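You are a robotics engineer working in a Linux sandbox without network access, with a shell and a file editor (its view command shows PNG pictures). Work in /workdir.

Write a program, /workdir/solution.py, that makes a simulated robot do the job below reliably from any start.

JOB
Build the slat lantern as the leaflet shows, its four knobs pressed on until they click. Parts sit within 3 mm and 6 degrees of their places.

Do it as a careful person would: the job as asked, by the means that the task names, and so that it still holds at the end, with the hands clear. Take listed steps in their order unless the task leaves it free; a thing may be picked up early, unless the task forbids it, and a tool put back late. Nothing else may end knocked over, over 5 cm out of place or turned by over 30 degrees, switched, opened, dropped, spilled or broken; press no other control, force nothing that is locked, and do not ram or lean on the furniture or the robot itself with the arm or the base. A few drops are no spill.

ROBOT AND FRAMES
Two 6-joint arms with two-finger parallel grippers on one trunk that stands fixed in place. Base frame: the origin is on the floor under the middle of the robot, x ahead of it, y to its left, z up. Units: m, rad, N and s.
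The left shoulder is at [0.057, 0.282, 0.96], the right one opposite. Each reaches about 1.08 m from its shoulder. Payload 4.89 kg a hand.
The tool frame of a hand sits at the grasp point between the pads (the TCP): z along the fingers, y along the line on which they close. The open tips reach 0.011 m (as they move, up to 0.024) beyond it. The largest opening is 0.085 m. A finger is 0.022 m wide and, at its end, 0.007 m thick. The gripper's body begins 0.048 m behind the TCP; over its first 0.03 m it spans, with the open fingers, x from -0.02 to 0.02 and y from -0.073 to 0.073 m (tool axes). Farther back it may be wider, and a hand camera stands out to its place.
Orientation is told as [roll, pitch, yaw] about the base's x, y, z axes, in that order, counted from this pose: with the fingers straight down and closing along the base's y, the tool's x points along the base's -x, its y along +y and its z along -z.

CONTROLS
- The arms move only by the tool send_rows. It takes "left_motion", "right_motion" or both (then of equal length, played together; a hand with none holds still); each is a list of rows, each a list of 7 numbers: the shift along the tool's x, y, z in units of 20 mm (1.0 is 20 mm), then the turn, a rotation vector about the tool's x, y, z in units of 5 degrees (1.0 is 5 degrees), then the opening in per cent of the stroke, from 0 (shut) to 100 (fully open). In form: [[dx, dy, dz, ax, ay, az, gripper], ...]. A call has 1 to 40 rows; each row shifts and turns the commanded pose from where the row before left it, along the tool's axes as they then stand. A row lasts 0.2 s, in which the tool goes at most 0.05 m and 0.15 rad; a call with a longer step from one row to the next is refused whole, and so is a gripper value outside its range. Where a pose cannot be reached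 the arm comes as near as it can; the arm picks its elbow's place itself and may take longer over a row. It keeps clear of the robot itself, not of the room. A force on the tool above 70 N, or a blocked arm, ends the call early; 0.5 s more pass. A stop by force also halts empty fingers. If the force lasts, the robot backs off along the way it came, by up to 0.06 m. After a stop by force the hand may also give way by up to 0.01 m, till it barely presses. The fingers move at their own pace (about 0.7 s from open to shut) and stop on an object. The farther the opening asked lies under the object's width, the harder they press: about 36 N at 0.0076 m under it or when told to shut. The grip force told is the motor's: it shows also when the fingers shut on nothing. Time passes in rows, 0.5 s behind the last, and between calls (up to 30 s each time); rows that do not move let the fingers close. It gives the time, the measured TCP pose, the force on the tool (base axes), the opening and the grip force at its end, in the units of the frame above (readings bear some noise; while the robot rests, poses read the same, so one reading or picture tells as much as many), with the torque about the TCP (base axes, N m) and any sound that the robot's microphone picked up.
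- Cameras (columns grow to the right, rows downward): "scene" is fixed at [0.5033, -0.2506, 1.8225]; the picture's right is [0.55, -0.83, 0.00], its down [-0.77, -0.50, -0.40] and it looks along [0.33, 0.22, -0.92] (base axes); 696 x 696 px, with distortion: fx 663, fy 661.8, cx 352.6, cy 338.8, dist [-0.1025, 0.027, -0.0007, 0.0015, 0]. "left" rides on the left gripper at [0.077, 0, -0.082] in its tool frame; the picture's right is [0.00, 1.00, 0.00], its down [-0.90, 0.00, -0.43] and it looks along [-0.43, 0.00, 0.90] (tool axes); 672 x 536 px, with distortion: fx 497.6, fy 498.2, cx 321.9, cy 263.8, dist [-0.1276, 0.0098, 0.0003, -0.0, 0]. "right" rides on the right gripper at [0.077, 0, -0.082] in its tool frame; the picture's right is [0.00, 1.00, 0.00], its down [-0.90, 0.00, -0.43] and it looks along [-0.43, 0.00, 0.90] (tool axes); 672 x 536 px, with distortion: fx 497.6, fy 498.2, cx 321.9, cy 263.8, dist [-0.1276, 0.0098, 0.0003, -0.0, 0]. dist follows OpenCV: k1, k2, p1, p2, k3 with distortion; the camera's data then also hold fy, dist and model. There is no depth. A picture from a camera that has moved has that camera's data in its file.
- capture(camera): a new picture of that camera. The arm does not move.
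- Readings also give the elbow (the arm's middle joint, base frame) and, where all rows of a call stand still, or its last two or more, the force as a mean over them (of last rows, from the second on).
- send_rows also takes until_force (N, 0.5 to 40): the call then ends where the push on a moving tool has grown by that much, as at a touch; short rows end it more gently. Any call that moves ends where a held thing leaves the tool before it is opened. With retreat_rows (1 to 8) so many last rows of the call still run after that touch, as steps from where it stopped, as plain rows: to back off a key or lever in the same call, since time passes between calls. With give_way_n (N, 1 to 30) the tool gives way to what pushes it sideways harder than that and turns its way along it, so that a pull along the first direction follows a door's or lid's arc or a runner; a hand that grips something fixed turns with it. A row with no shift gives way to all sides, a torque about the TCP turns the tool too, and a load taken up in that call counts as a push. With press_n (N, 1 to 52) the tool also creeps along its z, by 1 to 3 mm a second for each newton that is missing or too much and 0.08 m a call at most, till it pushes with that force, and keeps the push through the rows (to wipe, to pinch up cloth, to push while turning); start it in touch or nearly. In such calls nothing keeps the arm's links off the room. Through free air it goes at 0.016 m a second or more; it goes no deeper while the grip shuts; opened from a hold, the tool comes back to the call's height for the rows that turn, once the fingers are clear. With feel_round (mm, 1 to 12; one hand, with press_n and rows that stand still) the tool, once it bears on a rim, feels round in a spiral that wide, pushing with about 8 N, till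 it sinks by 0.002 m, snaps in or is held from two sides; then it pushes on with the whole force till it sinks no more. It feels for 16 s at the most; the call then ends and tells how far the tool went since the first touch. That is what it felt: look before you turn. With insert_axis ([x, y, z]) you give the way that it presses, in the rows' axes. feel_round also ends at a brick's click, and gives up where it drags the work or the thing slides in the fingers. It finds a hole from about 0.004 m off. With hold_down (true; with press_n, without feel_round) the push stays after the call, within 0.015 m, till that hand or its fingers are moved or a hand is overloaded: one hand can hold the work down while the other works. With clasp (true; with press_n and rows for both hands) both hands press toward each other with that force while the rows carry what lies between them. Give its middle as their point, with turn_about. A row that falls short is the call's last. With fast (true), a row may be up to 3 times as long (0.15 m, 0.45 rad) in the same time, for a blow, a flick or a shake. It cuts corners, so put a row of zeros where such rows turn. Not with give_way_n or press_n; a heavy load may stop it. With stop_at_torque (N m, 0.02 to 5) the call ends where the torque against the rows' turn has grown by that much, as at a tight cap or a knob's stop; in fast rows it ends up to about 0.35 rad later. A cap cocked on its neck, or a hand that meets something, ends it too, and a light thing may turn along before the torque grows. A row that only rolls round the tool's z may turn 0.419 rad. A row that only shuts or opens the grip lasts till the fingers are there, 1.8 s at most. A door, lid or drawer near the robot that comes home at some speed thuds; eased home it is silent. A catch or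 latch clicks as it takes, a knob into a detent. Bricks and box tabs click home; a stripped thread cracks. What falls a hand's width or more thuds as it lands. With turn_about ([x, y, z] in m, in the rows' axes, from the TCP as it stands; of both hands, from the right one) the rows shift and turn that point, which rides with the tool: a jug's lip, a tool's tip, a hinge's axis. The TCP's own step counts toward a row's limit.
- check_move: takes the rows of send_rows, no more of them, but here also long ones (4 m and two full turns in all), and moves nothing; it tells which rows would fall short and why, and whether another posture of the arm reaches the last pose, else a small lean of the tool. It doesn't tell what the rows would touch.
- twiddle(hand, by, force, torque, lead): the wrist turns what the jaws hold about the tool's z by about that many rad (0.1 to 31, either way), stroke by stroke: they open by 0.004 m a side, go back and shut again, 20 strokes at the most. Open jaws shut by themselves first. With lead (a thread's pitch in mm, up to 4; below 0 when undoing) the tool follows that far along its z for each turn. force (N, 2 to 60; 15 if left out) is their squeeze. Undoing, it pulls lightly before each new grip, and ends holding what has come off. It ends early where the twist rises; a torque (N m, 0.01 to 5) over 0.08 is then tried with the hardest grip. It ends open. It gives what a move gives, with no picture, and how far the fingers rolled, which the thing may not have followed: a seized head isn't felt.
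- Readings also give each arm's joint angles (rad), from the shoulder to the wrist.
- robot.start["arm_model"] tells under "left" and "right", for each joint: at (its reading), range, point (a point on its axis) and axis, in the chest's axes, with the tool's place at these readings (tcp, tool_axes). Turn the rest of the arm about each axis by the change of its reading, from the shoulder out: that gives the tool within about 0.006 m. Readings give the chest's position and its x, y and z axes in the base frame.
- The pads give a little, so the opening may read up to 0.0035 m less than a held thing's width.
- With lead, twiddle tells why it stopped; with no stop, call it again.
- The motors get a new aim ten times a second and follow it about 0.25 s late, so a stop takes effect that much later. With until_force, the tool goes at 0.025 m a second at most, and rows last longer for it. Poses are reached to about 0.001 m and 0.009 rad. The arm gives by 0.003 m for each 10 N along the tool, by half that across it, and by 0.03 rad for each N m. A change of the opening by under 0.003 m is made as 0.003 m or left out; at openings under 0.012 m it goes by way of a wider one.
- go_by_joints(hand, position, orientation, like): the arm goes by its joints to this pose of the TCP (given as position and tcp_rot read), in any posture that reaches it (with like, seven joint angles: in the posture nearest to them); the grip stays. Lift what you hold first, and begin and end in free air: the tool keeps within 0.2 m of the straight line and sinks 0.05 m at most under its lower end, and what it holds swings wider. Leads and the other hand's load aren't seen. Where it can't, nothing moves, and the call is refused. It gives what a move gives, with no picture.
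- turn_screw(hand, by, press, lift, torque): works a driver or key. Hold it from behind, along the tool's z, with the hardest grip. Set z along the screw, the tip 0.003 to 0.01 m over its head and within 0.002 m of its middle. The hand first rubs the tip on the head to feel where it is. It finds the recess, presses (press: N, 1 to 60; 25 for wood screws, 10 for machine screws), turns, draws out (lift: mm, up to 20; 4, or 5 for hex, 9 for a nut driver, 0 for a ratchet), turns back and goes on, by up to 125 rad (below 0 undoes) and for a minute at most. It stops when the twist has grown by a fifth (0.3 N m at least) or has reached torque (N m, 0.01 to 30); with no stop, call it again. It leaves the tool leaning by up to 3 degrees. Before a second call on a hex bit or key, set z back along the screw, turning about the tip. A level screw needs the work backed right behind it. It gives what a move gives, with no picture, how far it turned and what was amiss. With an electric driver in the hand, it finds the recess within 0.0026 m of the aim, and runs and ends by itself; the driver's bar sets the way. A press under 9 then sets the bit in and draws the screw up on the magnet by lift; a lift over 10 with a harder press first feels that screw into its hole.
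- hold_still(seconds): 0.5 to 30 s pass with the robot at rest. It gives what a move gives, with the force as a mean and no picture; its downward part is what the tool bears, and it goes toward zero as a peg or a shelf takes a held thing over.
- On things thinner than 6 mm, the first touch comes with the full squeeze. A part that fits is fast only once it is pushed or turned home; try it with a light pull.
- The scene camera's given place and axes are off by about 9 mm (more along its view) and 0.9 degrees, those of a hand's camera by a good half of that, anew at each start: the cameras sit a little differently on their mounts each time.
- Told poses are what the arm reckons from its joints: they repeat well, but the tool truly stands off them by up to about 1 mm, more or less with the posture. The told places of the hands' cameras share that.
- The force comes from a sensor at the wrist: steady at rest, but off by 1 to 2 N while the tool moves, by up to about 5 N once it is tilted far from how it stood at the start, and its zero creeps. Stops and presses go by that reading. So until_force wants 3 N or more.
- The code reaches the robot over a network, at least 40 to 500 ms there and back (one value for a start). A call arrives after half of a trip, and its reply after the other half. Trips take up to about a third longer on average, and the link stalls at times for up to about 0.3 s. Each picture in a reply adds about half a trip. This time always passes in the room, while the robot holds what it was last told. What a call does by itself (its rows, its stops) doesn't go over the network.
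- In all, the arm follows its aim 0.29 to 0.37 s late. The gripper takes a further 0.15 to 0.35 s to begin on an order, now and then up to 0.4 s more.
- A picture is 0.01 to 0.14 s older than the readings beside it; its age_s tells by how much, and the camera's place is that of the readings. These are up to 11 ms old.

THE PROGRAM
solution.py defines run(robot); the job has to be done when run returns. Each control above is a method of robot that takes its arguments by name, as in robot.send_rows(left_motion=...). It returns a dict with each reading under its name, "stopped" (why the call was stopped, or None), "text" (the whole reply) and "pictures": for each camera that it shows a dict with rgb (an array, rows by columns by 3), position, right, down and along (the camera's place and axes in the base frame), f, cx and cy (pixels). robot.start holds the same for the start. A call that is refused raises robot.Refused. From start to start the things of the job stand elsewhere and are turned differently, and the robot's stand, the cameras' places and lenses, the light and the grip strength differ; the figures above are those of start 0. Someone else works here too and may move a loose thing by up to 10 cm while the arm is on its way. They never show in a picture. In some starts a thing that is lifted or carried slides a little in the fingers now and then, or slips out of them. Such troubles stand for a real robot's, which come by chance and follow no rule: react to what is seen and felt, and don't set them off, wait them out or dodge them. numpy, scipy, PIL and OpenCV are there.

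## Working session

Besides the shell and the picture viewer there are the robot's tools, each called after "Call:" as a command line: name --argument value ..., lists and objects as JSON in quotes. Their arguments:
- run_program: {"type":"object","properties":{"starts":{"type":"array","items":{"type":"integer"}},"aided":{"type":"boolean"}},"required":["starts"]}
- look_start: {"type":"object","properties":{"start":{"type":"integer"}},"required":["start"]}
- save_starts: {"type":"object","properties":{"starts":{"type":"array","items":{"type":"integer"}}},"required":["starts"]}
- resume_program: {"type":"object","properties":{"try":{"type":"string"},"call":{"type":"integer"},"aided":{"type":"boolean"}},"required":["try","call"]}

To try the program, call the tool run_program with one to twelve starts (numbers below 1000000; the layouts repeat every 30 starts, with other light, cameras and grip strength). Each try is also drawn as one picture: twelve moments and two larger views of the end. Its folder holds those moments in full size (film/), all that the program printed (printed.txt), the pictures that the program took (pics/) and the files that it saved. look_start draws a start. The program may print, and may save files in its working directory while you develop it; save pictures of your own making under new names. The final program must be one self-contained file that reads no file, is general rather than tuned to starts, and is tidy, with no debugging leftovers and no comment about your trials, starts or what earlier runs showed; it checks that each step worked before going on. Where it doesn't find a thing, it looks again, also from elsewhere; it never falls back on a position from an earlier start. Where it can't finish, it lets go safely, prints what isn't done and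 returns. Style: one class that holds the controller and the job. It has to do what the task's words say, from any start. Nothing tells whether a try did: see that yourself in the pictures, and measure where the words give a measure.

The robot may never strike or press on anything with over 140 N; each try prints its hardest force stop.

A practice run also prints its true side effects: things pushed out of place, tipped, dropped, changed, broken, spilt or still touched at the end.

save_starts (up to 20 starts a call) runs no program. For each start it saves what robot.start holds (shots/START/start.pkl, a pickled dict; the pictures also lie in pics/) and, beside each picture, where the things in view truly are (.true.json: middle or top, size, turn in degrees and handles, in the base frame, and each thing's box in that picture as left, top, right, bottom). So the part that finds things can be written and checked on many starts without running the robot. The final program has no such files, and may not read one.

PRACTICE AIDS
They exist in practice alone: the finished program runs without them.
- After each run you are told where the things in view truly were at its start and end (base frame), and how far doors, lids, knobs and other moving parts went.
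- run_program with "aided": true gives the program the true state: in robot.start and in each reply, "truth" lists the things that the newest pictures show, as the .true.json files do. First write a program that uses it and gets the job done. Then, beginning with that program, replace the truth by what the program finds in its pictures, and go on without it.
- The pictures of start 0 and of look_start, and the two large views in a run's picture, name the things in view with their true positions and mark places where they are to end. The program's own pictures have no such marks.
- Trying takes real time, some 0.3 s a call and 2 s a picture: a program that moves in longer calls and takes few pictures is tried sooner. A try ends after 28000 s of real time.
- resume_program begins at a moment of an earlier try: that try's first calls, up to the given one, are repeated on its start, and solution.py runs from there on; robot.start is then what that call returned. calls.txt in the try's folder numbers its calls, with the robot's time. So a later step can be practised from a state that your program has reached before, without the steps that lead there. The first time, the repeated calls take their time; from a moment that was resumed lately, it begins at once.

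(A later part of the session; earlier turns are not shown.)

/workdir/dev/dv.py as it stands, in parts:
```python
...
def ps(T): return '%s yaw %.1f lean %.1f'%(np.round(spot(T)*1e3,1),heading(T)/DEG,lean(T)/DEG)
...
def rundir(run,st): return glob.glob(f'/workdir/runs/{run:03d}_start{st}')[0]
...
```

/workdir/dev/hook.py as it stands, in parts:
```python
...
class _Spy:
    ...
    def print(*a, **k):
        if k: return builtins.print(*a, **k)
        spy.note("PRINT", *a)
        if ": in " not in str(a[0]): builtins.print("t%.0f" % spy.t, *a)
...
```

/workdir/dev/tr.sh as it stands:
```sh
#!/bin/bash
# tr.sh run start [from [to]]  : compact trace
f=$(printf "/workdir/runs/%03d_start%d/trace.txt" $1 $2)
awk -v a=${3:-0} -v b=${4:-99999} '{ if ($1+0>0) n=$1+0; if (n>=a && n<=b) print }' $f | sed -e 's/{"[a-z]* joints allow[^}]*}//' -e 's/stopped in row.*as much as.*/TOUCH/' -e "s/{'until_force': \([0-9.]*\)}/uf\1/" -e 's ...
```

```bash
cd /workdir/dev; W=190 ./tr.sh 26 99 | awk '/DROP red slat/{f=1} f' | grep -v "^[0-9]* t[0-9]* [LR] .*\(steer\|lower\|glances\|overview\)" | cut -c1-175 | sed -n 1,150p
```

```text
PRINT DROP red slat row 9/30 [701.0,124.0,993.0]
332 t559 R put/travel r14 p [714.5,75.6,992.3] F [-0.2,0.1,0.0] w 0.0 {'heard': 'thud'}
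333 t560 R put/travel r1 p [714.4,75.8,992.3] F [0.0,-0.2,0.0] w 0.0 
334 t561 R put/travel r1 p [714.4,75.8,992.3] F [-0.3,-0.1,-0.1] w 0.0 
335 t562 R put/travel/let_go/set_opening r1 p [714.4,75.8,992.3] F [-0.1,-0.1,0.0] w 18.0 
336 t565 R put/travel/let_go/back_off r7 p [714.6,75.7,1062.4] F [0.1,-0.3,0.0] w 18.0 
PRINT the red slat has slipped out of the fingers
PRINT looking for the red slat
338 LOOK#93 right locate/glances/peer
340 LOOK#94 right locate/glances/peer
342 LOOK#95 right locate/glances/peer
 FOUND red slat ([711.1,109.9,756.9],'z',[0.52,0.23,0.82],'x',[-0.44,0.9,0.03]) 0.97/31
 TAKE red slat left w6 tilt 35->0 its rack cost 2.1
343 t582 R install/bring/put_right/carry/take/take/reach_for/travel/travel r18 p [540.0,-359.9,1120.1] F [0.0,0.0,-0.1] w 84.7 
344 t586 L install/bring/put_right/carry/take/take/reach_for/travel r20 p [777.6,107.3,853.5] F [-2.0,1.0,-2.5] w 18.0 
345 LOOK#96 left install/bring/put_right/carry/take/take/reach_for
 refit red slat d [-1.29,0.28,-0.35] [-0.02,-0.0,-0.17] sup 0.59/175 0.59/175
346 t588 L install/bring/put_right/carry/take/take/reach_for r3 p [774.1,100.9,831.9] F [-2.3,1.2,-2.6] w 18.0 
347 t590 L install/bring/put_right/carry/take/take/reach_for r6 uf6.0 p [763.5,95.8,815.6] F [-2.1,0.8,-2.0] w 18.0 
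348 LOOK#97 left install/bring/put_right/carry/take/take/reach_for
 refit red slat d [-0.15,-0.05,0.15] [-0.0,-0.01,0.2] sup 0.76/121
349 t593 L install/bring/put_right/carry/take/take/reach_for r6 uf6.0 p [749.1,90.5,795.4] F [-2.2,0.8,-2.2] w 18.0 
350 LOOK#98 left install/bring/put_right/carry/take/take/reach_for
 refit red slat d [-0.24,0.35,-0.32] [0.02,0.02,-0.65] sup 0.76/93
351 t594 L install/bring/put_right/carry/take/take/reach_for r2 p [750.5,90.8,795.7] F [-1.7,0.6,-2.7] w 18.0 
352 t596 L install/bring/put_right/carry/take/take/shut_on/set_opening r1 p [750.4,90.7,796.0] F [-2.0,0.2,-2.2] w 5.9 
353 t598 L install/bring/put_right/carry/take/take r5 p [750.1,90.7,817.0] F [-2.5,1.3,-3.4] w 5.9 
354 LOOK#99 left install/bring/put_right/carry/take/take
 fit_load red slat d [0.14,0.5,0.26] [0.44,-0.1,-0.08] sup 0.94/26
355 t606 L install/bring/put_right/carry/put/travel r37 p [701.7,200.0,836.8] F [0.1,-0.3,0.1] w 5.9 
356 LOOK#100 left install/bring/put_right/carry/put
 fit_load red slat d [-0.14,2.72,-1.26] [3.82,-0.16,-0.15] sup 0.58/27 0.99/27
 refit slat rack d [-1.26,0.83,0.48] [-0.04,-0.02,0.09] sup 0.82/354
361 t614 L install/bring/put_right/carry/put r9 uf4.0 p [701.1,200.6,807.3] F [0.3,0.1,-0.2] w 5.9 
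362 LOOK#101 left install/bring/put_right/carry/put
 refit slat rack d [-0.31,-0.35,0.13] [-0.01,-0.01,-0.11] sup 0.69/251 0.69/251
368 t623 L install/bring/put_right/carry/put/let_go/set_opening r1 p [699.4,201.1,795.3] F [-0.1,-0.6,0.2] w 18.0 
369 t625 L install/bring/put_right/carry/put/let_go/back_off r7 p [699.9,206.0,865.2] F [-0.4,-0.3,-0.5] w 18.0 
370 t628 L install/bring/put_right/carry/sits/peer/travel r12 p [738.0,160.2,861.7] F [-0.2,0.4,0.1] w 18.0 
371 LOOK#102 left install/bring/put_right/carry/sits/peer
 refit slat rack d [0.19,0.38,-0.2] [0.04,0.03,0.12] sup 0.69/542 0.69/542
 refit red slat d [-0.06,-0.1,-0.16] [-0.29,-0.52,0.28] sup 0.95/109
 refit red slat d [-0.38,0.04,-0.04] [-0.0,-0.08,0.35] sup 0.94/110
 TAKE red slat right w6 tilt 0->0 the right grooves cost 1.0
372 t633 L take/take/reach_for/travel/travel r13 p [539.6,359.0,1120.4] F [0.4,-0.4,-0.3] w 18.0 
373 t638 R take/take/reach_for/travel r25 p [698.5,173.7,862.1] F [-0.2,-0.6,0.2] w 18.5 
374 LOOK#103 right take/take/reach_for
 refit slat rack d [1.23,-0.73,-0.25] [0.04,0.01,-0.15] sup 0.83/576
 refit red slat d [-0.06,0.02,-0.04] [0.02,0.08,-0.04] sup 0.94/121
375 t640 R take/take/reach_for r4 p [700.5,174.9,837.5] F [-0.2,-0.2,0.2] w 18.5 
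376 t642 R take/take/reach_for r6 uf6.0 p [700.0,173.1,817.8] F [0.0,-0.7,0.5] w 18.5 
377 LOOK#104 right take/take/reach_for
 refit slat rack d [-0.07,-0.2,0.04] [0.03,-0.03,-0.03] sup 0.81/482
 refit red slat d [0.01,0.05,-0.02] [0.04,-0.05,0.01] sup 0.89/123
378 t645 R take/take/reach_for r7 uf6.0 p [699.5,173.5,792.6] F [0.3,-0.4,0.6] w 18.5 
379 LOOK#105 right take/take/reach_for
 refit slat rack d [0.05,0.0,-0.24] [-0.03,0.02,0.06] sup 0.76/331
 refit red slat d [0.05,0.03,0.03] [0.01,-0.08,-0.12] sup 0.95/98
380 t647 R take/take/reach_for r2 p [700.4,174.0,792.1] F [-0.6,-0.5,-0.1] w 18.5 
381 t648 R take/take/shut_on/set_opening r1 p [700.4,174.0,792.1] F [-0.5,-0.5,-0.1] w 5.9 
382 t650 R take/take r5 p [700.2,174.1,813.9] F [0.1,-0.3,-0.9] w 5.9 
383 LOOK#106 right take/take
 fit_load red slat d [0.39,-0.23,0.09] [-0.2,0.19,0.25] sup 0.98/31
384 t652 R put/travel r30 p [692.7,168.4,957.6] F [-0.5,-0.2,0.0] w 0.0 stopped in row 5 (right hand): the held thing left the tool; the commanded pose is now the measured one
 TEXT 't: 652.2\nleft_position: [0.5396,0.3589,1.1204]\nleft_tcp_rot: [-0.002,0.0,-0.004]\nleft_contact_force: [0.2,-0.2,-0.8]\nleft_wrist_torque: [0.04,0.03,-0.05]\nleft_grip
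385 t654 R put/travel/let_go/set_opening r1 p [692.6,168.6,957.3] F [-0.5,-0.4,-0.3] w 18.0 
386 t656 R put/travel/let_go/back_off r7 p [686.2,164.9,1028.1] F [-0.4,-0.4,-0.4] w 18.0 
PRINT the red slat has slipped out of the fingers
PRINT looking for the red slat
388 LOOK#107 right locate/glances/peer
390 LOOK#108 right locate/glances/peer
392 LOOK#109 right locate/glances/peer
 FOUND red slat ([701.5,166.1,746.2],'z',[-0.02,-0.0,1.0],'x',[-0.04,-1.0,-0.0]) 0.98/31
 TAKE red slat right w6 tilt 1->0 the right grooves cost 1.1
393 t675 R take/take/reach_for/travel r29 p [699.2,174.6,862.6] F [0.0,-0.9,-0.2] w 17.6 
394 LOOK#110 right take/take/reach_for
 refit slat rack d [0.05,0.35,0.32] [0.03,-0.01,0.01] sup 0.82/582
 refit red slat d [-0.15,-0.41,-0.13] [0.22,0.07,-0.09] sup 0.93/124
395 t677 R take/take/reach_for r4 p [699.3,173.8,838.6] F [-0.3,-0.1,0.1] w 17.6 
396 t679 R take/take/reach_for r6 uf6.0 p [700.4,173.1,818.0] F [0.3,-0.1,0.6] w 17.6 
397 LOOK#111 right take/take/reach_for
 refit slat rack d [-0.12,-0.43,0.06] [-0.04,-0.03,-0.05] sup 0.80/495
 refit red slat d [-0.14,-0.0,0.01] [-0.01,0.14,0.13] sup 0.97/124
398 t682 R take/take/reach_for r7 uf6.0 p [700.5,173.2,792.5] F [-0.1,-0.2,0.9] w 17.6 
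399 LOOK#112 right take/take/reach_for
 refit slat rack d [-0.13,-0.22,-0.45] [-0.03,0.03,-0.07] sup 0.75/339 0.75/339
 refit red slat d [-0.06,0.02,0.0] [0.01,0.12,0.01] sup 0.90/97
400 t684 R take/take/reach_for r2 p [700.5,173.1,792.5] F [0.0,-0.1,0.8] w 17.6 
401 t685 R take/take/shut_on/set_opening r1 p [700.5,173.0,792.6] F [0.5,0.1,0.6] w 5.9 
402 t687 R take/take r5 p [700.7,173.5,814.6] F [-0.6,-0.6,-0.9] w 5.9 
403 LOOK#113 right take/take
 fit_load red slat d [-0.18,-0.72,0.27] [-0.64,0.19,0.15] sup 0.89/31
404 t694 R put/travel r30 p [755.6,-59.9,967.1] F [-0.6,0.1,0.0] w 5.9 
405 LOOK#114 right put
 fit_load red slat d [0.0,-0.21,0.06] [-0.29,0.19,-0.03] sup 0.91/31
 refit base d [1.68,-0.29,-0.44] [0.03,-0.1,-0.13] sup 0.83/1035
 refit door post d [0.15,0.24,0.04] [0.09,-0.04,-0.21] sup 0.87/139
 refit corner post d [-0.07,0.6,0.02] [0.04,0.06,-0.46] sup 0.81/48
410 t702 R put r9 uf4.0 p [757.9,-60.4,937.2] F [-0.2,-0.4,0.8] w 5.9 
411 LOOK#115 right put
 refit base d [-0.24,-0.24,-0.25] [0.02,0.0,-0.02] sup 0.83/909
 refit door post d [0.07,-0.07,0.03] [-0.05,-0.01,-0.28] sup 0.88/136
 refit corner post d [0.06,0.14,0.01] [-0.0,-0.0,-0.29] sup 0.94/32
418 t716 R put/let_go/set_opening r1 p [757.2,-61.2,823.1] F [-0.7,-0.4,0.4] w 18.0 
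419 t718 R put/let_go/back_off r7 p [757.2,-61.0,893.4] F [-0.1,-0.5,-0.3] w 18.0 
420 t720 R sits/peer/travel r7 p [744.9,-23.0,990.1] F [-0.1,-0.2,0.2] w 18.0 
421 LOOK#116 right sits/peer
 refit base d [0.1,0.27,0.31] [0.02,-0.09,-0.16] sup 0.88/1220
 refit red slat d [0.48,-0.08,0.24] [-0.21,-0.22,0.12] sup 0.91/90
 refit red slat d [0.4,-0.06,0.01] [-0.06,-0.07,0.12] sup 0.90/90
 refit corner post d [-0.13,-0.09,-0.08] [0.13,0.01,0.81] sup 0.96/222
 refit door post d [-0.25,0.09,0.01] [0.04,0.13,0.01] sup 0.96/187
 refit corner post d [-0.0,-0.05,-0.05] [0.03,-0.05,0.08] sup 0.93/281
 refit door post d [-0.27,0.21,-0.02] [0.02,0.1,-1.0] sup 0.92/86
PRINT red slat: in the right grooves
422 t725 R bring_nearer/draw/slide/shove/reach_for/travel/travel r14 p [540.1,-359.7,1121.1] F [-0.2,0.3,-0.4] w 18.0 
423 t729 L bring_nearer/draw/slide/shove/reach_for/travel r16 p [732.0,172.6,862.1] F [0.0,-0.4,-0.2] w 18.0 
424 LOOK#117 left bring_nearer/draw/slide/shove/reach_for
 refit slat rack d [-1.03,0.88,0.61] [-0.03,-0.0,0.34] sup 0.81/541
 refit teal slat d [1.32,1.43,0.01] [-0.0,-0.07,-0.06] sup 0.30/124 0.56/124
425 t731 L bring_nearer/draw/slide/shove/reach_for r4 p [731.5,174.7,837.9] F [-0.4,0.2,0.2] w 18.0 
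426 t733 L bring_nearer/draw/slide/shove/reach_for r6 uf6.0 p [731.7,174.2,817.8] F [0.7,0.5,0.4] w 18.0 
427 LOOK#118 left bring_nearer/draw/slide/shove/reach_for
 refit slat rack d [0.23,0.12,0.22] [-0.03,-0.04,-0.1] sup 0.81/386
 refit teal slat d [0.07,2.35,-0.13] [0.06,0.02,0.08] sup 0.44/115 0.51/115
428 t735 L bring_nearer/draw/slide/shove/reach_for r7 uf6.0 p [731.4,176.6,792.6] F [-0.1,-0.3,0.0] w 18.0 
429 LOOK#119 left bring_nearer/draw/slide/shove/reach_for
 refit slat rack d [-0.24,-0.08,-0.15] [-0.04,-0.01,-0.0] sup 0.77/307
 refit teal slat d [-0.0,-0.0,0.0] [0.0,0.0,0.0] sup 0.47/92 0.49/90
430 t738 L bring_nearer/draw/slide/shove/reach_for r7 p [731.4,176.5,862.9] F [-0.3,0.4,-0.7] w 18.0 
PRINT looking for the slat rack
432 LOOK#120 left bring_nearer/draw/slide/shove/reach_for/seek/glances/peer
434 LOOK#121 left bring_nearer/draw/slide/shove/reach_for/seek/glances/peer
436 LOOK#122 left bring_nearer/draw/slide/shove/reach_for/seek/glances/peer
PRINT looking for the teal slat
438 LOOK#123 left bring_nearer/draw/slide/shove/reach_for/seek/locate/glances/peer
440 LOOK#124 left bring_nearer/draw/slide/shove/reach_for/seek/locate/glances/peer
442 LOOK#125 left bring_nearer/draw/slide/shove/reach_for/seek/locate/glances/peer
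 FOUND teal slat ([729.6,165.3,746.5],'z',[0.19,0.0,0.98],'x',[0.04,1.0,-0.01]) 0.92/346
443 t765 L bring_nearer/draw/slide/shove/reach_for/travel r21 p [853.6,168.3,862.6] F [-0.5,0.4,-0.1] w 18.5 
444 LOOK#126 left bring_nearer/draw/slide/shove/reach_for
 refit slat rack d [-0.03,-0.2,0.2] [0.06,-0.06,-0.03] sup 0.99/677
 refit yellow slat d [-0.04,0.15,0.06] [-0.12,0.05,-0.06] sup 1.00/117
445 t767 L bring_nearer/draw/slide/shove/reach_for r4 p [854.1,170.0,838.1] F [-0.3,0.1,0.6] w 18.5 
446 t769 L bring_nearer/draw/slide/shove/reach_for r6 uf6.0 p [854.6,168.8,817.6] F [-0.2,-0.3,0.4] w 18.5 
447 LOOK#127 left bring_nearer/draw/slide/shove/reach_for
 refit slat rack d [0.01,0.02,0.18] [0.02,0.04,0.04] sup 0.97/497
 refit yellow slat d [-0.06,-0.0,-0.03] [0.02,0.06,-0.02] sup 0.99/117
448 t771 L bring_nearer/draw/slide/shove/reach_for r6 uf6.0 p [854.3,168.8,792.6] F [-0.1,0.1,0.4] w 18.0 
449 LOOK#128 left bring_nearer/draw/slide/shove/reach_for
```

```bash
cd /workdir/dev; cat t51.py; cat t55.py; cat t57.py; cat ed.py
```

```text
from dv import *
# full pictures: t51.py run st:k ...
run=int(sys.argv[1]); ims=[]
for a in sys.argv[2:]:
    st,k=map(int,a.split(':')); v,T=state(run,st,k); im=draw(v,T,1,.85); cv2.putText(im,f'{st}#{k}',(5,25),0,.8,(255,0,255),2); ims.append(im)
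mosaic(ims,3,'../tmp/a.png',.75)
from dv import *
# replay every locate of a run: t55.py run st [name]
run=int(sys.argv[1]); ims=[]
for st in sys.argv[2].split(','):
  st=int(st); L=open(rundir(run,st)+'/trace.txt').read().split('\n'); seen=0
  for i,l in enumerate(L):
    if 'FOUND' in l and any(w in l for w in sys.argv[3].split(',')):
        ks=[]
        for m in L[i-1::-1]:
            if 'LOOK#' in m and 'glances' in m: ks.insert(0,int(re.search(r'#(\d+)',m)[1]))
            elif 'PRINT' in m or 'FOUND' in m: break
        if len(ks)!=3 or seen>=int(sys.argv[4]): continue
        seen+=1
        name=re.search(r'FOUND (.*?) (\(|None)',l)[1]; V=[state(run,st,k,'before') for k in ks]; T=V[-1][1]; V=[v for v,_ in V]
        c=np.mean([apply(v.tool,(0.015,0,0.22)) for v in V],0)[:2]
        part=min([t for t in T if t.name==name and t.on is None],key=lambda t:norm(spot(t.pose)[:2]-c)); known=[t for t in T if t is not part]
        t0=time.time(); got=find_anyhow(part,V,known,(np.maximum(c-.18,[.61,-1]),c+.18),[])
        print(st,ks[0],l.strip()[6:95],'\n     ->',None if got is None else (np.round(spot(got)*1e3,1),got[:3,2],'%.2f'%settle(new_thing(name,got),V,known,(.1,)*6,False)),'%.0fs'%(time.time()-t0))
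        if got is not None:
            part.pose=got; v=max(V,key=lambda v:len(seen_edges(v,part,known).points)); p=pixels_of(v,apply(got,part.shape.balls[:,:3])).mean(0).astype(int)*2; im=np.pad(draw(v,[part],2,.85,known),((140,140),(140,140),(0,0)))[p[1]:p[1]+280,p[0]:p[0]+280].copy()
            cv2.putText(im,f'{st}#{ks[0]}',(5,20),0,.6,(255,0,255),2); ims.append(im)
if ims: mosaic(ims,5,'../tmp/a.png',1)
from dv import *
def test(run,st,k,name,pose=None):
    B=builder(run,st,k); part=[t for t in B.things if t.name==name and (fallen(t) or pose is not None) and not t.on][0]
    if pose is not None: part.pose=pose
    print('==',st,k,name,ps(part.pose)); t0=time.time()
    def carry(p,seats):
        w=B.plan(p,seats); print('  carry',p.name,w.seat.title,'%.1f'%w.cost,w.arm.name,w.grip.width,round(lean(p.pose@w.start@w.grip.pose)/DEG),round(lean(w.seat.pose()@w.way@w.grip.pose)/DEG)); p.pose=w.seat.pose()@w.way; p.on=w.seat.on; return True
    def nudge(m):
        print('  nudge',m.drawn,m.arm.name,np.round(m.offset*1e3),m.handy,'%.1f'%m.cost,round(lean(m.tool)/DEG)); B.nudged.append(m); part.pose=shift(*m.offset)@part.pose
    def slide(r,o,keep=()):
        print('  slide',r.name,o); B.handle_for(r,o); B.shift_group(B.group_of(r),shift(*o)@r.pose)
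    B.carry,B.nudge,B.slide=carry,nudge,slide; B.review=B.locate=B.read_grooves=lambda *a:0
    for i in range(8):
        if not fallen(part): break
        try: B.put_right(part)
        except RuntimeError as e: print('  ',e); break
    print('   %.0fs'%(time.time()-t0),'OK' if not fallen(part) else 'FAIL')
if __name__=='__main__':
    test(19,93,190,'teal slat'); test(19,93,225,'teal slat'); test(19,89,190,'yellow slat')
    test(19,86,200,'knob')
    for up in (LYING['dish'],UPSIDE_DOWN['dish']): test(19,84,14,'dish',shift(.975,-.265,.74)@turn(Z,2.9)@up)
    test(19,95,192,'knob',shift(.719,-.266,.766)@turn(Z,1.5)@LYING['knob'])
def sub(f,a,b):
    s=open(f).read(); assert s.count(a)==1,(f,a,s.count(a)); open(f,'w').write(s.replace(a,b))
def between(f,a,b,new):
    s=open(f).read(); assert s.count(a)==1,(f,a,s.count(a)); i=s.index(a); j=s.index(b,i+1); open(f,'w').write(s[:i]+new+s[j:])
J='/workdir/dev/p6_job.py'
```

```bash
cd /workdir/dev; W=190 ./tr.sh 26 99 | awk '/yellow slat: in the back/{f=1} f' | cut -c1-175 | head -70; python t51.py 26 99:117 99:124 99:126 99:150 99:151 99:155
```

```text
PRINT yellow slat: in the back grooves
PRINT the yellow slat is out of reach
PRINT the yellow slat is out of reach
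512 t879 L install/bring/review/overview/travel r16 p [660.9,450.2,1150.5] F [-0.2,-0.7,-0.3] w 85.1 
513 LOOK#144 left install/bring/review/overview
514 t883 L install/bring/review/overview/travel r11 p [659.5,150.2,1149.5] F [-0.4,0.4,-0.3] w 85.1 
515 LOOK#145 left install/bring/review/overview
516 t886 L install/bring/review/overview/travel/travel r10 p [540.3,360.0,1120.5] F [-0.7,-0.1,-0.1] w 85.1 
517 t889 R install/bring/review/overview/travel r11 p [659.9,-119.9,1149.7] F [-0.4,-0.3,-0.3] w 85.1 
518 LOOK#146 right install/bring/review/overview
519 t892 R install/bring/review/overview/travel r10 p [658.5,-380.2,1149.2] F [-0.4,0.3,-0.5] w 85.1 
520 LOOK#147 right install/bring/review/overview
 refit slat rack d [-0.58,0.78,0.19] [0.05,0.04,-0.04] sup 0.77/1563
 refit teal slat d [0.0,0.0,0.0] [0.0,0.0,0.0] sup 0.39/278 0.47/272
 refit base d [0.9,-0.3,-2.34] [0.06,0.08,-0.08] sup 0.63/3388 0.68/3337
 refit frame d [0.41,0.24,0.55] [0.02,-0.01,0.05] sup 0.86/781
 refit post rack d [1.88,1.25,-0.46] [-0.01,0.01,0.1] sup 0.92/465
 refit knob d [-0.21,0.59,0.05] [-0.0,0.0,0.0] sup 1.00/144
 refit knob d [-0.32,0.54,-0.04] [-0.0,0.0,0.0] sup 0.99/144
 refit knob d [-0.26,0.66,-0.24] [0.0,0.0,0.0] sup 1.00/124
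 refit knob d [0.91,-0.37,-0.38] [-0.0,-0.0,0.0] sup 0.94/134
PRINT looking for the teal slat
521 t896 R install/bring/review/seek/locate/glances/peer/travel/travel r7 p [540.7,-360.0,1120.2] F [0.5,-0.5,-0.5] w 85.1 
522 t900 L install/bring/review/seek/locate/glances/peer/travel r15 p [730.5,150.0,960.6] F [-0.7,0.2,-0.1] w 85.1 
523 LOOK#148 left install/bring/review/seek/locate/glances/peer
524 t904 L install/bring/review/seek/locate/glances/peer/travel r11 p [744.3,160.2,959.9] F [-0.8,-0.2,-0.4] w 85.1 
525 LOOK#149 left install/bring/review/seek/locate/glances/peer
526 t907 L install/bring/review/seek/locate/glances/peer/travel r11 p [739.8,175.7,959.9] F [0.1,-0.5,0.1] w 85.1 
527 LOOK#150 left install/bring/review/seek/locate/glances/peer
 FOUND teal slat ([689.4,173.6,747.0],'z',[0.21,-0.0,0.98],'x',[-0.04,-1.0,0.01]) 0.97/330
PRINT the yellow slat is out of reach
528 t914 L install/bring/review/overview/travel r13 p [658.2,449.8,1149.7] F [-0.3,-0.4,-0.3] w 85.1 
529 LOOK#151 left install/bring/review/overview
530 t917 L install/bring/review/overview/travel r11 p [659.1,150.1,1149.4] F [-0.1,0.3,-0.5] w 85.1 
531 LOOK#152 left install/bring/review/overview
532 t920 L install/bring/review/overview/travel/travel r10 p [541.4,360.2,1119.3] F [-0.8,-0.6,-0.4] w 85.1 
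533 t923 R install/bring/review/overview/travel r11 p [659.6,-120.0,1150.2] F [-0.8,-0.4,-0.8] w 85.1 
534 LOOK#153 right install/bring/review/overview
535 t926 R install/bring/review/overview/travel r10 p [660.8,-380.5,1149.9] F [-0.3,0.0,-0.3] w 85.1 
536 LOOK#154 right install/bring/review/overview
 refit slat rack d [-0.34,-0.03,-0.05] [0.02,0.02,0.0] sup 0.76/1578
 refit teal slat d [-0.52,0.29,-0.11] [-0.01,-0.0,0.04] sup 0.63/321 0.63/321
 refit base d [-0.39,0.1,0.24] [0.03,0.05,-0.03] sup 0.66/3330 0.66/3329
 refit frame d [-0.4,0.1,-0.18] [0.01,0.03,-0.0] sup 0.86/780
 refit post rack d [0.61,-0.38,-0.47] [-0.01,0.02,0.02] sup 0.89/464
 refit knob d [0.75,-0.63,0.0] [-0.0,0.0,-0.0] sup 0.82/144
 refit knob d [0.53,-0.63,0.07] [-0.0,0.0,-0.0] sup 0.81/144
 refit knob d [0.1,-0.89,0.21] [0.0,0.0,0.0] sup 0.79/124
 refit knob d [-1.0,0.49,-0.12] [-0.0,-0.0,0.0] sup 0.72/134 0.72/134
^^
 File "solution.py",line 1356,in persist
 if step():
 ~~~~^^
 File "solution.py",line 1887,in <lambda>
 self.persist(lambda: self.put_right(part) if fallen(part) else self.carry(part,seats()),f"the {part.name} could not be placed")
 ~~~~~~~~~~^^^^^^^^^^^^^^^
 File "solution.py",line 1739,in carry
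 self.bring_nearer(part)
 ~~~~~~~~~~~~~~~~~^^^^^^
 File "solution.py",line 1903,in bring_nearer
 raise RuntimeError(f"the {part.name} is out of reach")
RuntimeError: the yellow slat is out of reach

PRINT CRASH ['install','bring','persist','<lambda>','carry','bring_nearer']
537 LOOK#155 left 
538 LOOK#156 right 
PRINT Stopped: the yellow slat is out of reach
539 t930 L clear/travel r3 p [540.1,360.1,1120.4] F [-0.3,-0.1,-0.5] w 85.1 
540 t932 R clear/travel r7 p [539.5,-360.2,1120.2] F [0.2,-0.4,-0.1] w 85.1 
PRINT Not done: teal slat,teal slat,yellow slat,teal slat,frame,knob,knob's click,knob,knob's click,knob,knob's click,knob,knob's click
```

View /workdir/tmp/a.png

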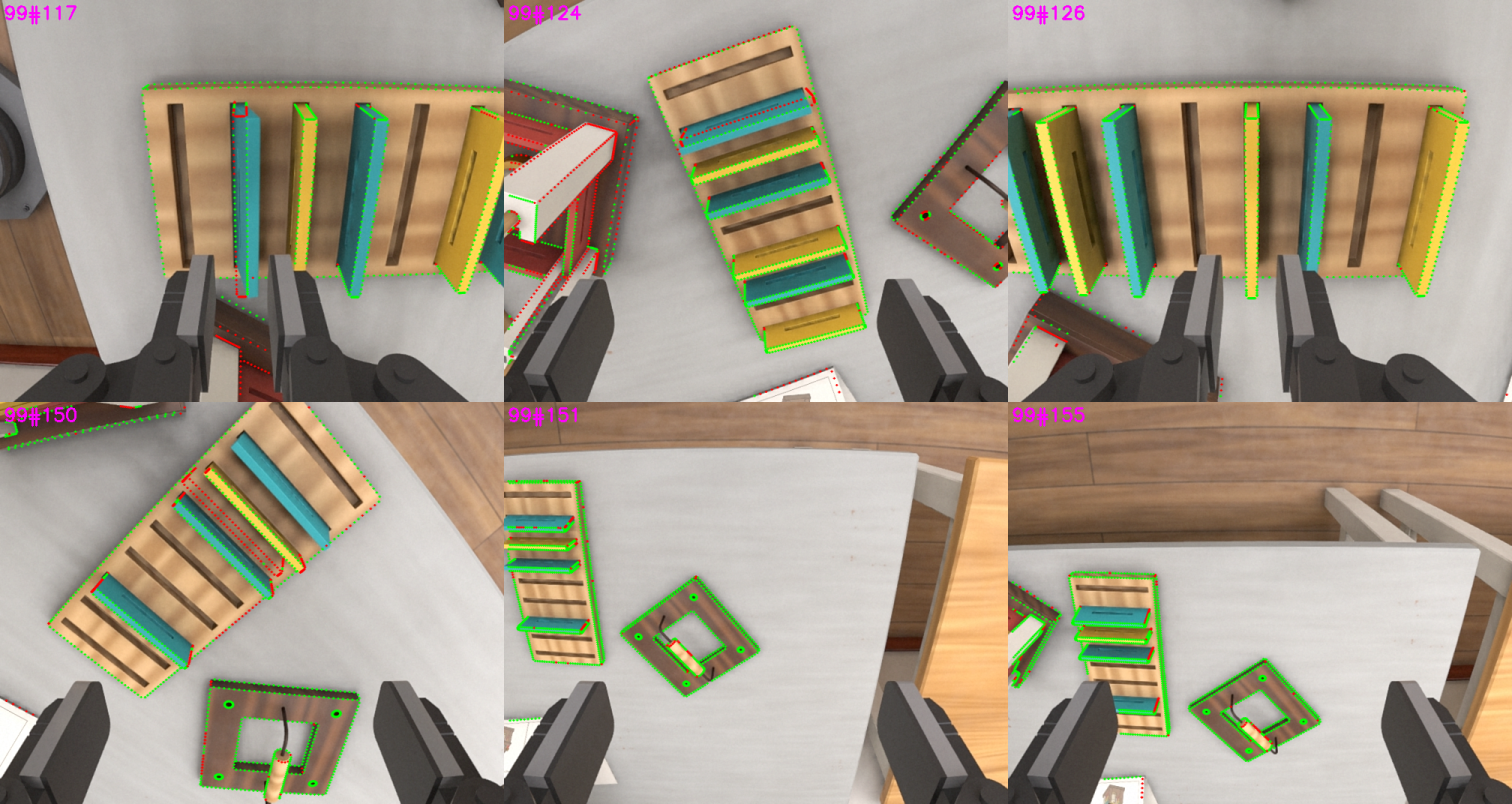

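```bash
cd /workdir/dev; cat ../runs/026_start101/printed.txt | cut -c1-200 | tail -22;  W=190 ./tr.sh 26 101 | awk '/DROP corner/{f=1} f' | grep -v "^[0-9]* t[0-9]* [LR] .*\(steer\|lower\|glances\|overview\)" | cut -c1-175 | sed -n 1,110p
```

```text
t124 the dish has slipped out of the fingers
t124 looking for the dish
t295 DROP corner post row 14/27 [723.0, -59.0, 1076.0]
t305 the corner post has slipped out of the fingers
t305 looking for the corner post
t339 looking for the corner post
t341 the left arm fell short
t374 looking for the post rack
t384 looking for the corner post
t421 the corner post is not to be found
t445 looking for the corner post
t481 the corner post is not to be found
t503 looking for the corner post
t540 the corner post is not to be found
t562 looking for the corner post
t598 CRASH ['install', 'bring', 'persist', 'review', 'seek', 'locate']
t598 Stopped: the corner post is not to be found
t608 Not done: door post, corner post, door post, red slat, yellow slat, teal slat, red slat, yellow slat, teal slat, red slat, yellow slat, teal slat, frame, knob, knob's click, knob, knob's click, k
end t608 calls 319 pics 103 cpu 114
PRINT DROP corner post row 14/27 [723.0,-59.0,1076.0]
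181 t300 R put/travel r19 p [657.9,-35.8,1076.7] F [-0.5,0.3,-0.5] w 0.0 {'heard': 'thud'}
182 t301 R put/travel r1 p [658.1,-35.9,1077.1] F [-0.5,0.0,-0.5] w 0.0 
183 t302 R put/travel r1 p [658.1,-35.9,1077.1] F [-0.6,0.2,-0.3] w 0.0 
184 t303 R put/travel/let_go/set_opening r1 p [658.0,-35.9,1077.1] F [-0.5,0.2,-0.5] w 40.2 
185 t305 R put/travel/let_go/back_off r7 p [659.3,-49.2,1145.9] F [-0.5,0.6,-0.6] w 40.2 
PRINT the corner post has slipped out of the fingers
PRINT looking for the corner post
187 LOOK#49 right locate/glances/peer
189 LOOK#50 right locate/glances/peer
191 LOOK#51 right locate/glances/peer
 FOUND corner post ([705.1,-100.9,751.1],'z',[-0.66,-0.75,-0.0],'x',[0.75,-0.66,0.02]) 0.91/60
 TAKE corner post left w24 tilt 60->30 its rack cost 0.9
192 t327 R install/bring/put_right/carry/take/take/reach_for/travel/travel r17 p [540.5,-360.1,1119.2] F [0.2,0.5,-0.4] w 85.0 
193 t333 L install/bring/put_right/carry/take/take/reach_for/travel r23 p [615.5,-199.9,795.5] F [3.6,0.3,0.6] w 40.2 
194 LOOK#52 left install/bring/put_right/carry/take/take/reach_for
 refit corner post d [-0.14,0.15,0.11] [-0.01,0.01,-0.15] sup 0.61/274 0.61/274
195 t335 L install/bring/put_right/carry/take/take/reach_for r4 p [630.0,-183.6,782.7] F [2.3,-0.2,0.3] w 40.2 
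196 t336 L install/bring/put_right/carry/take/take/reach_for r5 uf6.0 p [641.9,-171.4,773.6] F [1.4,0.1,0.5] w 40.2 
197 LOOK#53 left install/bring/put_right/carry/take/take/reach_for
 refit corner post d [0.0,0.0,0.0] [0.0,0.0,0.0] sup 0.56/136 0.56/136
198 t339 L install/bring/put_right/carry/take/take/reach_for r7 p [642.4,-170.7,843.8] F [2.3,0.2,-0.3] w 40.2 
PRINT looking for the corner post
PRINT the left arm fell short
200 t352 L install/bring/put_right/free/move_neighbour/draw/slide/shove/reach_for/travel/travel r21 p [541.3,361.3,1118.7] F [-0.7,-0.3,0.4] w 85.0 
201 t356 R install/bring/put_right/free/move_neighbour/draw/slide/shove/reach_for/travel r14 p [829.4,-122.7,943.9] F [-0.7,0.3,0.2] w 40.2 
202 LOOK#54 right install/bring/put_right/free/move_neighbour/draw/slide/shove/reach_for
 refit post rack d [-0.37,-0.25,0.03] [-0.12,-0.0,0.09] sup 0.96/441
 refit door post d [-0.15,0.34,0.1] [0.14,0.04,-0.18] sup 0.94/203
203 t357 R install/bring/put_right/free/move_neighbour/draw/slide/shove/reach_for r3 p [828.1,-122.0,920.3] F [0.1,0.1,0.1] w 40.2 
204 t359 R install/bring/put_right/free/move_neighbour/draw/slide/shove/reach_for r6 uf6.0 p [829.2,-121.4,900.5] F [-0.1,0.0,0.6] w 40.2 
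205 LOOK#55 right install/bring/put_right/free/move_neighbour/draw/slide/shove/reach_for
 refit post rack d [0.22,0.05,0.29] [-0.01,-0.06,-0.04] sup 0.88/364
 refit door post d [0.03,-0.02,0.1] [0.0,-0.06,-0.19] sup 0.84/200
206 t362 R install/bring/put_right/free/move_neighbour/draw/slide/shove/reach_for r7 uf6.0 p [829.1,-121.7,874.6] F [-0.2,-0.1,0.6] w 40.2 
207 LOOK#56 right install/bring/put_right/free/move_neighbour/draw/slide/shove/reach_for
 refit post rack d [0.24,-0.17,0.1] [0.01,-0.05,0.06] sup 0.93/273
 refit door post d [0.02,0.05,0.08] [0.03,-0.05,0.06] sup 0.90/184
208 t363 R install/bring/put_right/free/move_neighbour/draw/slide/shove/reach_for r2 p [828.0,-121.2,875.5] F [0.3,-0.1,-0.1] w 40.2 
209 t364 R install/bring/put_right/free/move_neighbour/draw/slide/shove/shut_on/set_opening r1 p [828.0,-121.1,875.5] F [0.4,0.1,0.0] w 24.2 
210 t368 R install/bring/put_right/free/move_neighbour/draw/slide/shove r16 uf25 p [827.7,-192.1,875.6] F [-0.2,0.7,0.1] w 24.2 
211 t369 R install/bring/put_right/free/move_neighbour/draw/slide/shove r2 p [827.7,-192.0,875.6] F [-0.2,0.5,0.2] w 24.2 
212 t371 R install/bring/put_right/free/move_neighbour/draw/slide/shove/set_opening r1 p [827.7,-191.9,875.5] F [-0.1,0.6,0.4] w 40.2 
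213 t373 R install/bring/put_right/free/move_neighbour/draw/slide/shove/back_off r7 p [827.7,-191.9,946.0] F [-0.2,-0.2,-0.2] w 40.2 
214 t374 R install/bring/put_right/free/move_neighbour/draw/slide/shove/peer/travel r5 p [842.8,-187.1,966.3] F [0.1,0.2,-0.5] w 40.2 
215 LOOK#57 right install/bring/put_right/free/move_neighbour/draw/slide/shove/peer
 refit post rack d [0.0,0.0,-0.0] [0.0,0.0,0.0] sup 0.46/528 0.46/528 0.46/530
PRINT looking for the post rack
217 LOOK#58 right install/bring/put_right/free/move_neighbour/draw/slide/shove/seek/glances/peer
219 LOOK#59 right install/bring/put_right/free/move_neighbour/draw/slide/shove/seek/glances/peer
221 LOOK#60 right install/bring/put_right/free/move_neighbour/draw/slide/shove/seek/glances/peer
PRINT looking for the corner post
223 LOOK#61 right install/bring/put_right/free/locate/glances/peer
225 LOOK#62 right install/bring/put_right/free/locate/glances/peer
227 LOOK#63 right install/bring/put_right/free/locate/glances/peer
 FOUND corner post None 0.63/1621
230 LOOK#64 left install/bring/put_right/free/locate/glances/overview
232 LOOK#65 left install/bring/put_right/free/locate/glances/overview
235 LOOK#66 right install/bring/put_right/free/locate/glances/overview
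237 LOOK#67 right install/bring/put_right/free/locate/glances/overview
 FOUND corner post None 0.63/1621
PRINT the corner post is not to be found
240 LOOK#68 left install/bring/review/overview
242 LOOK#69 left install/bring/review/overview
245 LOOK#70 right install/bring/review/overview
247 LOOK#71 right install/bring/review/overview
 refit slat rack d [0.09,0.06,-0.17] [0.04,0.03,0.06] sup 0.90/3165
 refit base d [0.17,-0.02,-0.5] [-0.02,0.1,-0.09] sup 0.91/1661
 refit frame d [-0.78,0.08,0.42] [0.01,0.04,0.03] sup 0.93/642
 refit post rack d [0.61,0.33,-0.82] [-0.02,0.02,-0.16] sup 0.71/1429 0.71/1429
 refit corner post d [0.0,-0.0,0.0] [0.0,0.0,0.0] sup 0.24/737 0.31/733
 refit knob d [1.03,-0.18,-0.5] [-0.0,-0.0,0.0] sup 0.97/223
 refit knob d [0.04,-0.45,0.12] [-0.0,0.0,0.0] sup 0.93/144
 refit knob d [-0.69,0.24,0.63] [-0.0,-0.0,0.0] sup 0.99/134
 refit knob d [0.18,-0.46,0.03] [-0.0,0.0,0.0] sup 1.00/72
PRINT looking for the corner post
249 LOOK#72 right install/bring/review/seek/locate/glances/peer
251 LOOK#73 right install/bring/review/seek/locate/glances/peer
253 LOOK#74 right install/bring/review/seek/locate/glances/peer
 FOUND corner post None 1.00/72
256 LOOK#75 left install/bring/review/seek/locate/glances/overview
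258 LOOK#76 left install/bring/review/seek/locate/glances/overview
261 LOOK#77 right install/bring/review/seek/locate/glances/overview
263 LOOK#78 right install/bring/review/seek/locate/glances/overview
 FOUND corner post None 1.00/72
PRINT the corner post is not to be found
266 LOOK#79 left install/bring/review/overview
268 LOOK#80 left install/bring/review/overview
271 LOOK#81 right install/bring/review/overview
273 LOOK#82 right install/bring/review/overview
 refit slat rack d [0.21,0.02,-0.58] [0.07,-0.04,-0.03] sup 0.90/3177
 refit base d [-0.22,-0.24,-0.28] [-0.03,0.02,-0.03] sup 0.91/1651
 refit frame d [0.52,0.09,-0.51] [0.02,-0.01,-0.02] sup 0.92/631
 refit post rack d [-0.17,-0.3,-0.27] [-0.04,0.01,-0.03] sup 0.71/1418 0.71/1418
 refit corner post d [0.0,-0.0,0.0] [0.0,0.0,0.0] sup 0.21/735 0.32/729
 refit knob d [-0.2,-0.38,-0.28] [-0.0,-0.0,-0.0] sup 0.99/223
 refit knob d [0.0,-0.22,-0.01] [-0.0,0.0,0.0] sup 0.87/144
 refit knob d [0.09,0.26,-0.33] [-0.0,-0.0,0.0] sup 1.00/134
 refit knob d [-0.37,-0.34,0.1] [0.0,0.0,0.0] sup 1.00/98
PRINT looking for the corner post
275 LOOK#83 right install/bring/review/seek/locate/glances/peer
277 LOOK#84 right install/bring/review/seek/locate/glances/peer
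279 LOOK#85 right install/bring/review/seek/locate/glances/peer
 FOUND corner post None 1.00/98
282 LOOK#86 left install/bring/review/seek/locate/glances/overview
284 LOOK#87 left install/bring/review/seek/locate/glances/overview
287 LOOK#88 right install/bring/review/seek/locate/glances/overview
289 LOOK#89 right install/bring/review/seek/locate/glances/overview
 FOUND corner post None 1.00/98
PRINT the corner post is not to be found
```

```bash
cd /workdir/dev; python t51.py 26 101:50 101:52 101:53 101:57 101:61 101:62 101:63 101:66 101:73;  W=250 ./tr.sh 26 101 198 200; python - <<'E'
from dv import *
M=pickle.load(open(rundir(26,101)+'/moves.pkl','rb'))
for m in M:
    if m[0] in (198,199):
        print(m[0],m[1],ps(m[3])); print(m[5]['text'][:900])
E
```

```text
198 t339 L install/bring/put_right/carry/take/take/reach_for r7 p [642.4,-170.7,843.8] F [2.3,0.2,-0.3] w 40.2 
PRINT looking for the corner post
199 t341 L install/bring/put_right/carry/take/take/reach_for/seek/locate/glances/peer/travel r12 p [659.1,-155.3,877.2] F [2.7,0.4,-1.1] w 85.0 {'left hand out of reach,approached as far as the arm can': 'row 4 (row 4: the arm would meet the other ar
PRINT the left arm fell short
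200 t352 L install/bring/put_right/free/move_neighbour/draw/slide/shove/reach_for/travel/travel r21 p [541.3,361.3,1118.7] F [-0.7,-0.3,0.4] w 85.0 
198 install/bring/put_right/carry/take/take/reach_for/glide [ 641.9 -171.4  773.6] yaw 49.8 lean 60.6
t: 339.0
left_position: [0.6424, -0.1707, 0.8438]
left_tcp_rot: [0.037, 1.058, -2.272]
left_contact_force: [2.3, 0.2, -0.3]
left_wrist_torque: [0.02, 0.14, 0.22]
left_grip_width: 0.0402
left_gripper_force: 0.0
left_joint angles: [0.883, 1.171, 0.0, 0.759, 1.691, 2.611, -1.272]
left_elbow: [0.3031, 0.113, 1.1251]
right_position: [0.5406, -0.3599, 1.1192]
right_tcp_rot: [0.004, 0.0, 0.003]
right_contact_force: [-0.2, 0.3, -0.4]
right_wrist_torque: [-0.05, -0.02, 0.01]
right_grip_width: 0.085
right_gripper_force: 0.0
right_joint angles: [-0.157, -0.061, 0.0, 1.689, 1.628, 1.567, -0.161]
right_elbow: [0.035, -0.4088, 1.3841]
left joints allow a turn about the tool's z of: [1.745, -4.189]
chest position: [-0.0, -0.0001, 0.9598]
chest axes: [[1.0, 0.0, 0.0], [0.0, 1.0, 0.0], [0.0, 0.0, 1.0]]
199 install/bring/put_right/carry/take/take/reach_for/seek/locate/glances/peer/travel [ 642.4 -170.7  843.8] yaw 49.8 lean 60.6
t: 341.1
left_position: [0.6591, -0.1553, 0.8772]
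left_tcp_rot: [0.201, 0.75, -2.021]
left_contact_force: [2.7, 0.4, -1.1]
left_wrist_torque: [0.04, 0.21, 0.19]
left_grip_width: 0.085
left_gripper_force: 0.0
left_joint angles: [0.806, 1.044, 0.0, 0.831, 1.81, 2.34, -1.269]
left_elbow: [0.3092, 0.15, 1.174]
left hand out of reach, approached as far as the arm can: row 4 (row 4: the arm would meet the other arm; short by 0.014 m and 0.122 rad)
right_position: [0.5406, -0.3599, 1.1192]
right_tcp_rot: [0.004, 0.0, 0.003]
right_contact_force: [-0.6, -0.1, -0.2]
right_wrist_torque: [0.0, -0.06, 0.01]
right_grip_width: 0.085
right_gripper_force: 0.0
right_joint angles: [-0.157, -0.061, 0.0, 1.689, 1.628, 1.567, -0.161]
right_elbow: [0.035, -0.4088, 1.3841]
left joints allow a turn about the tool's z of: [1.745, -4.189]
chest position: [-0.0, -0.0001, 0.9598]
chest axes: [[1.0, 0.0, 0.0], [0.0, 
```

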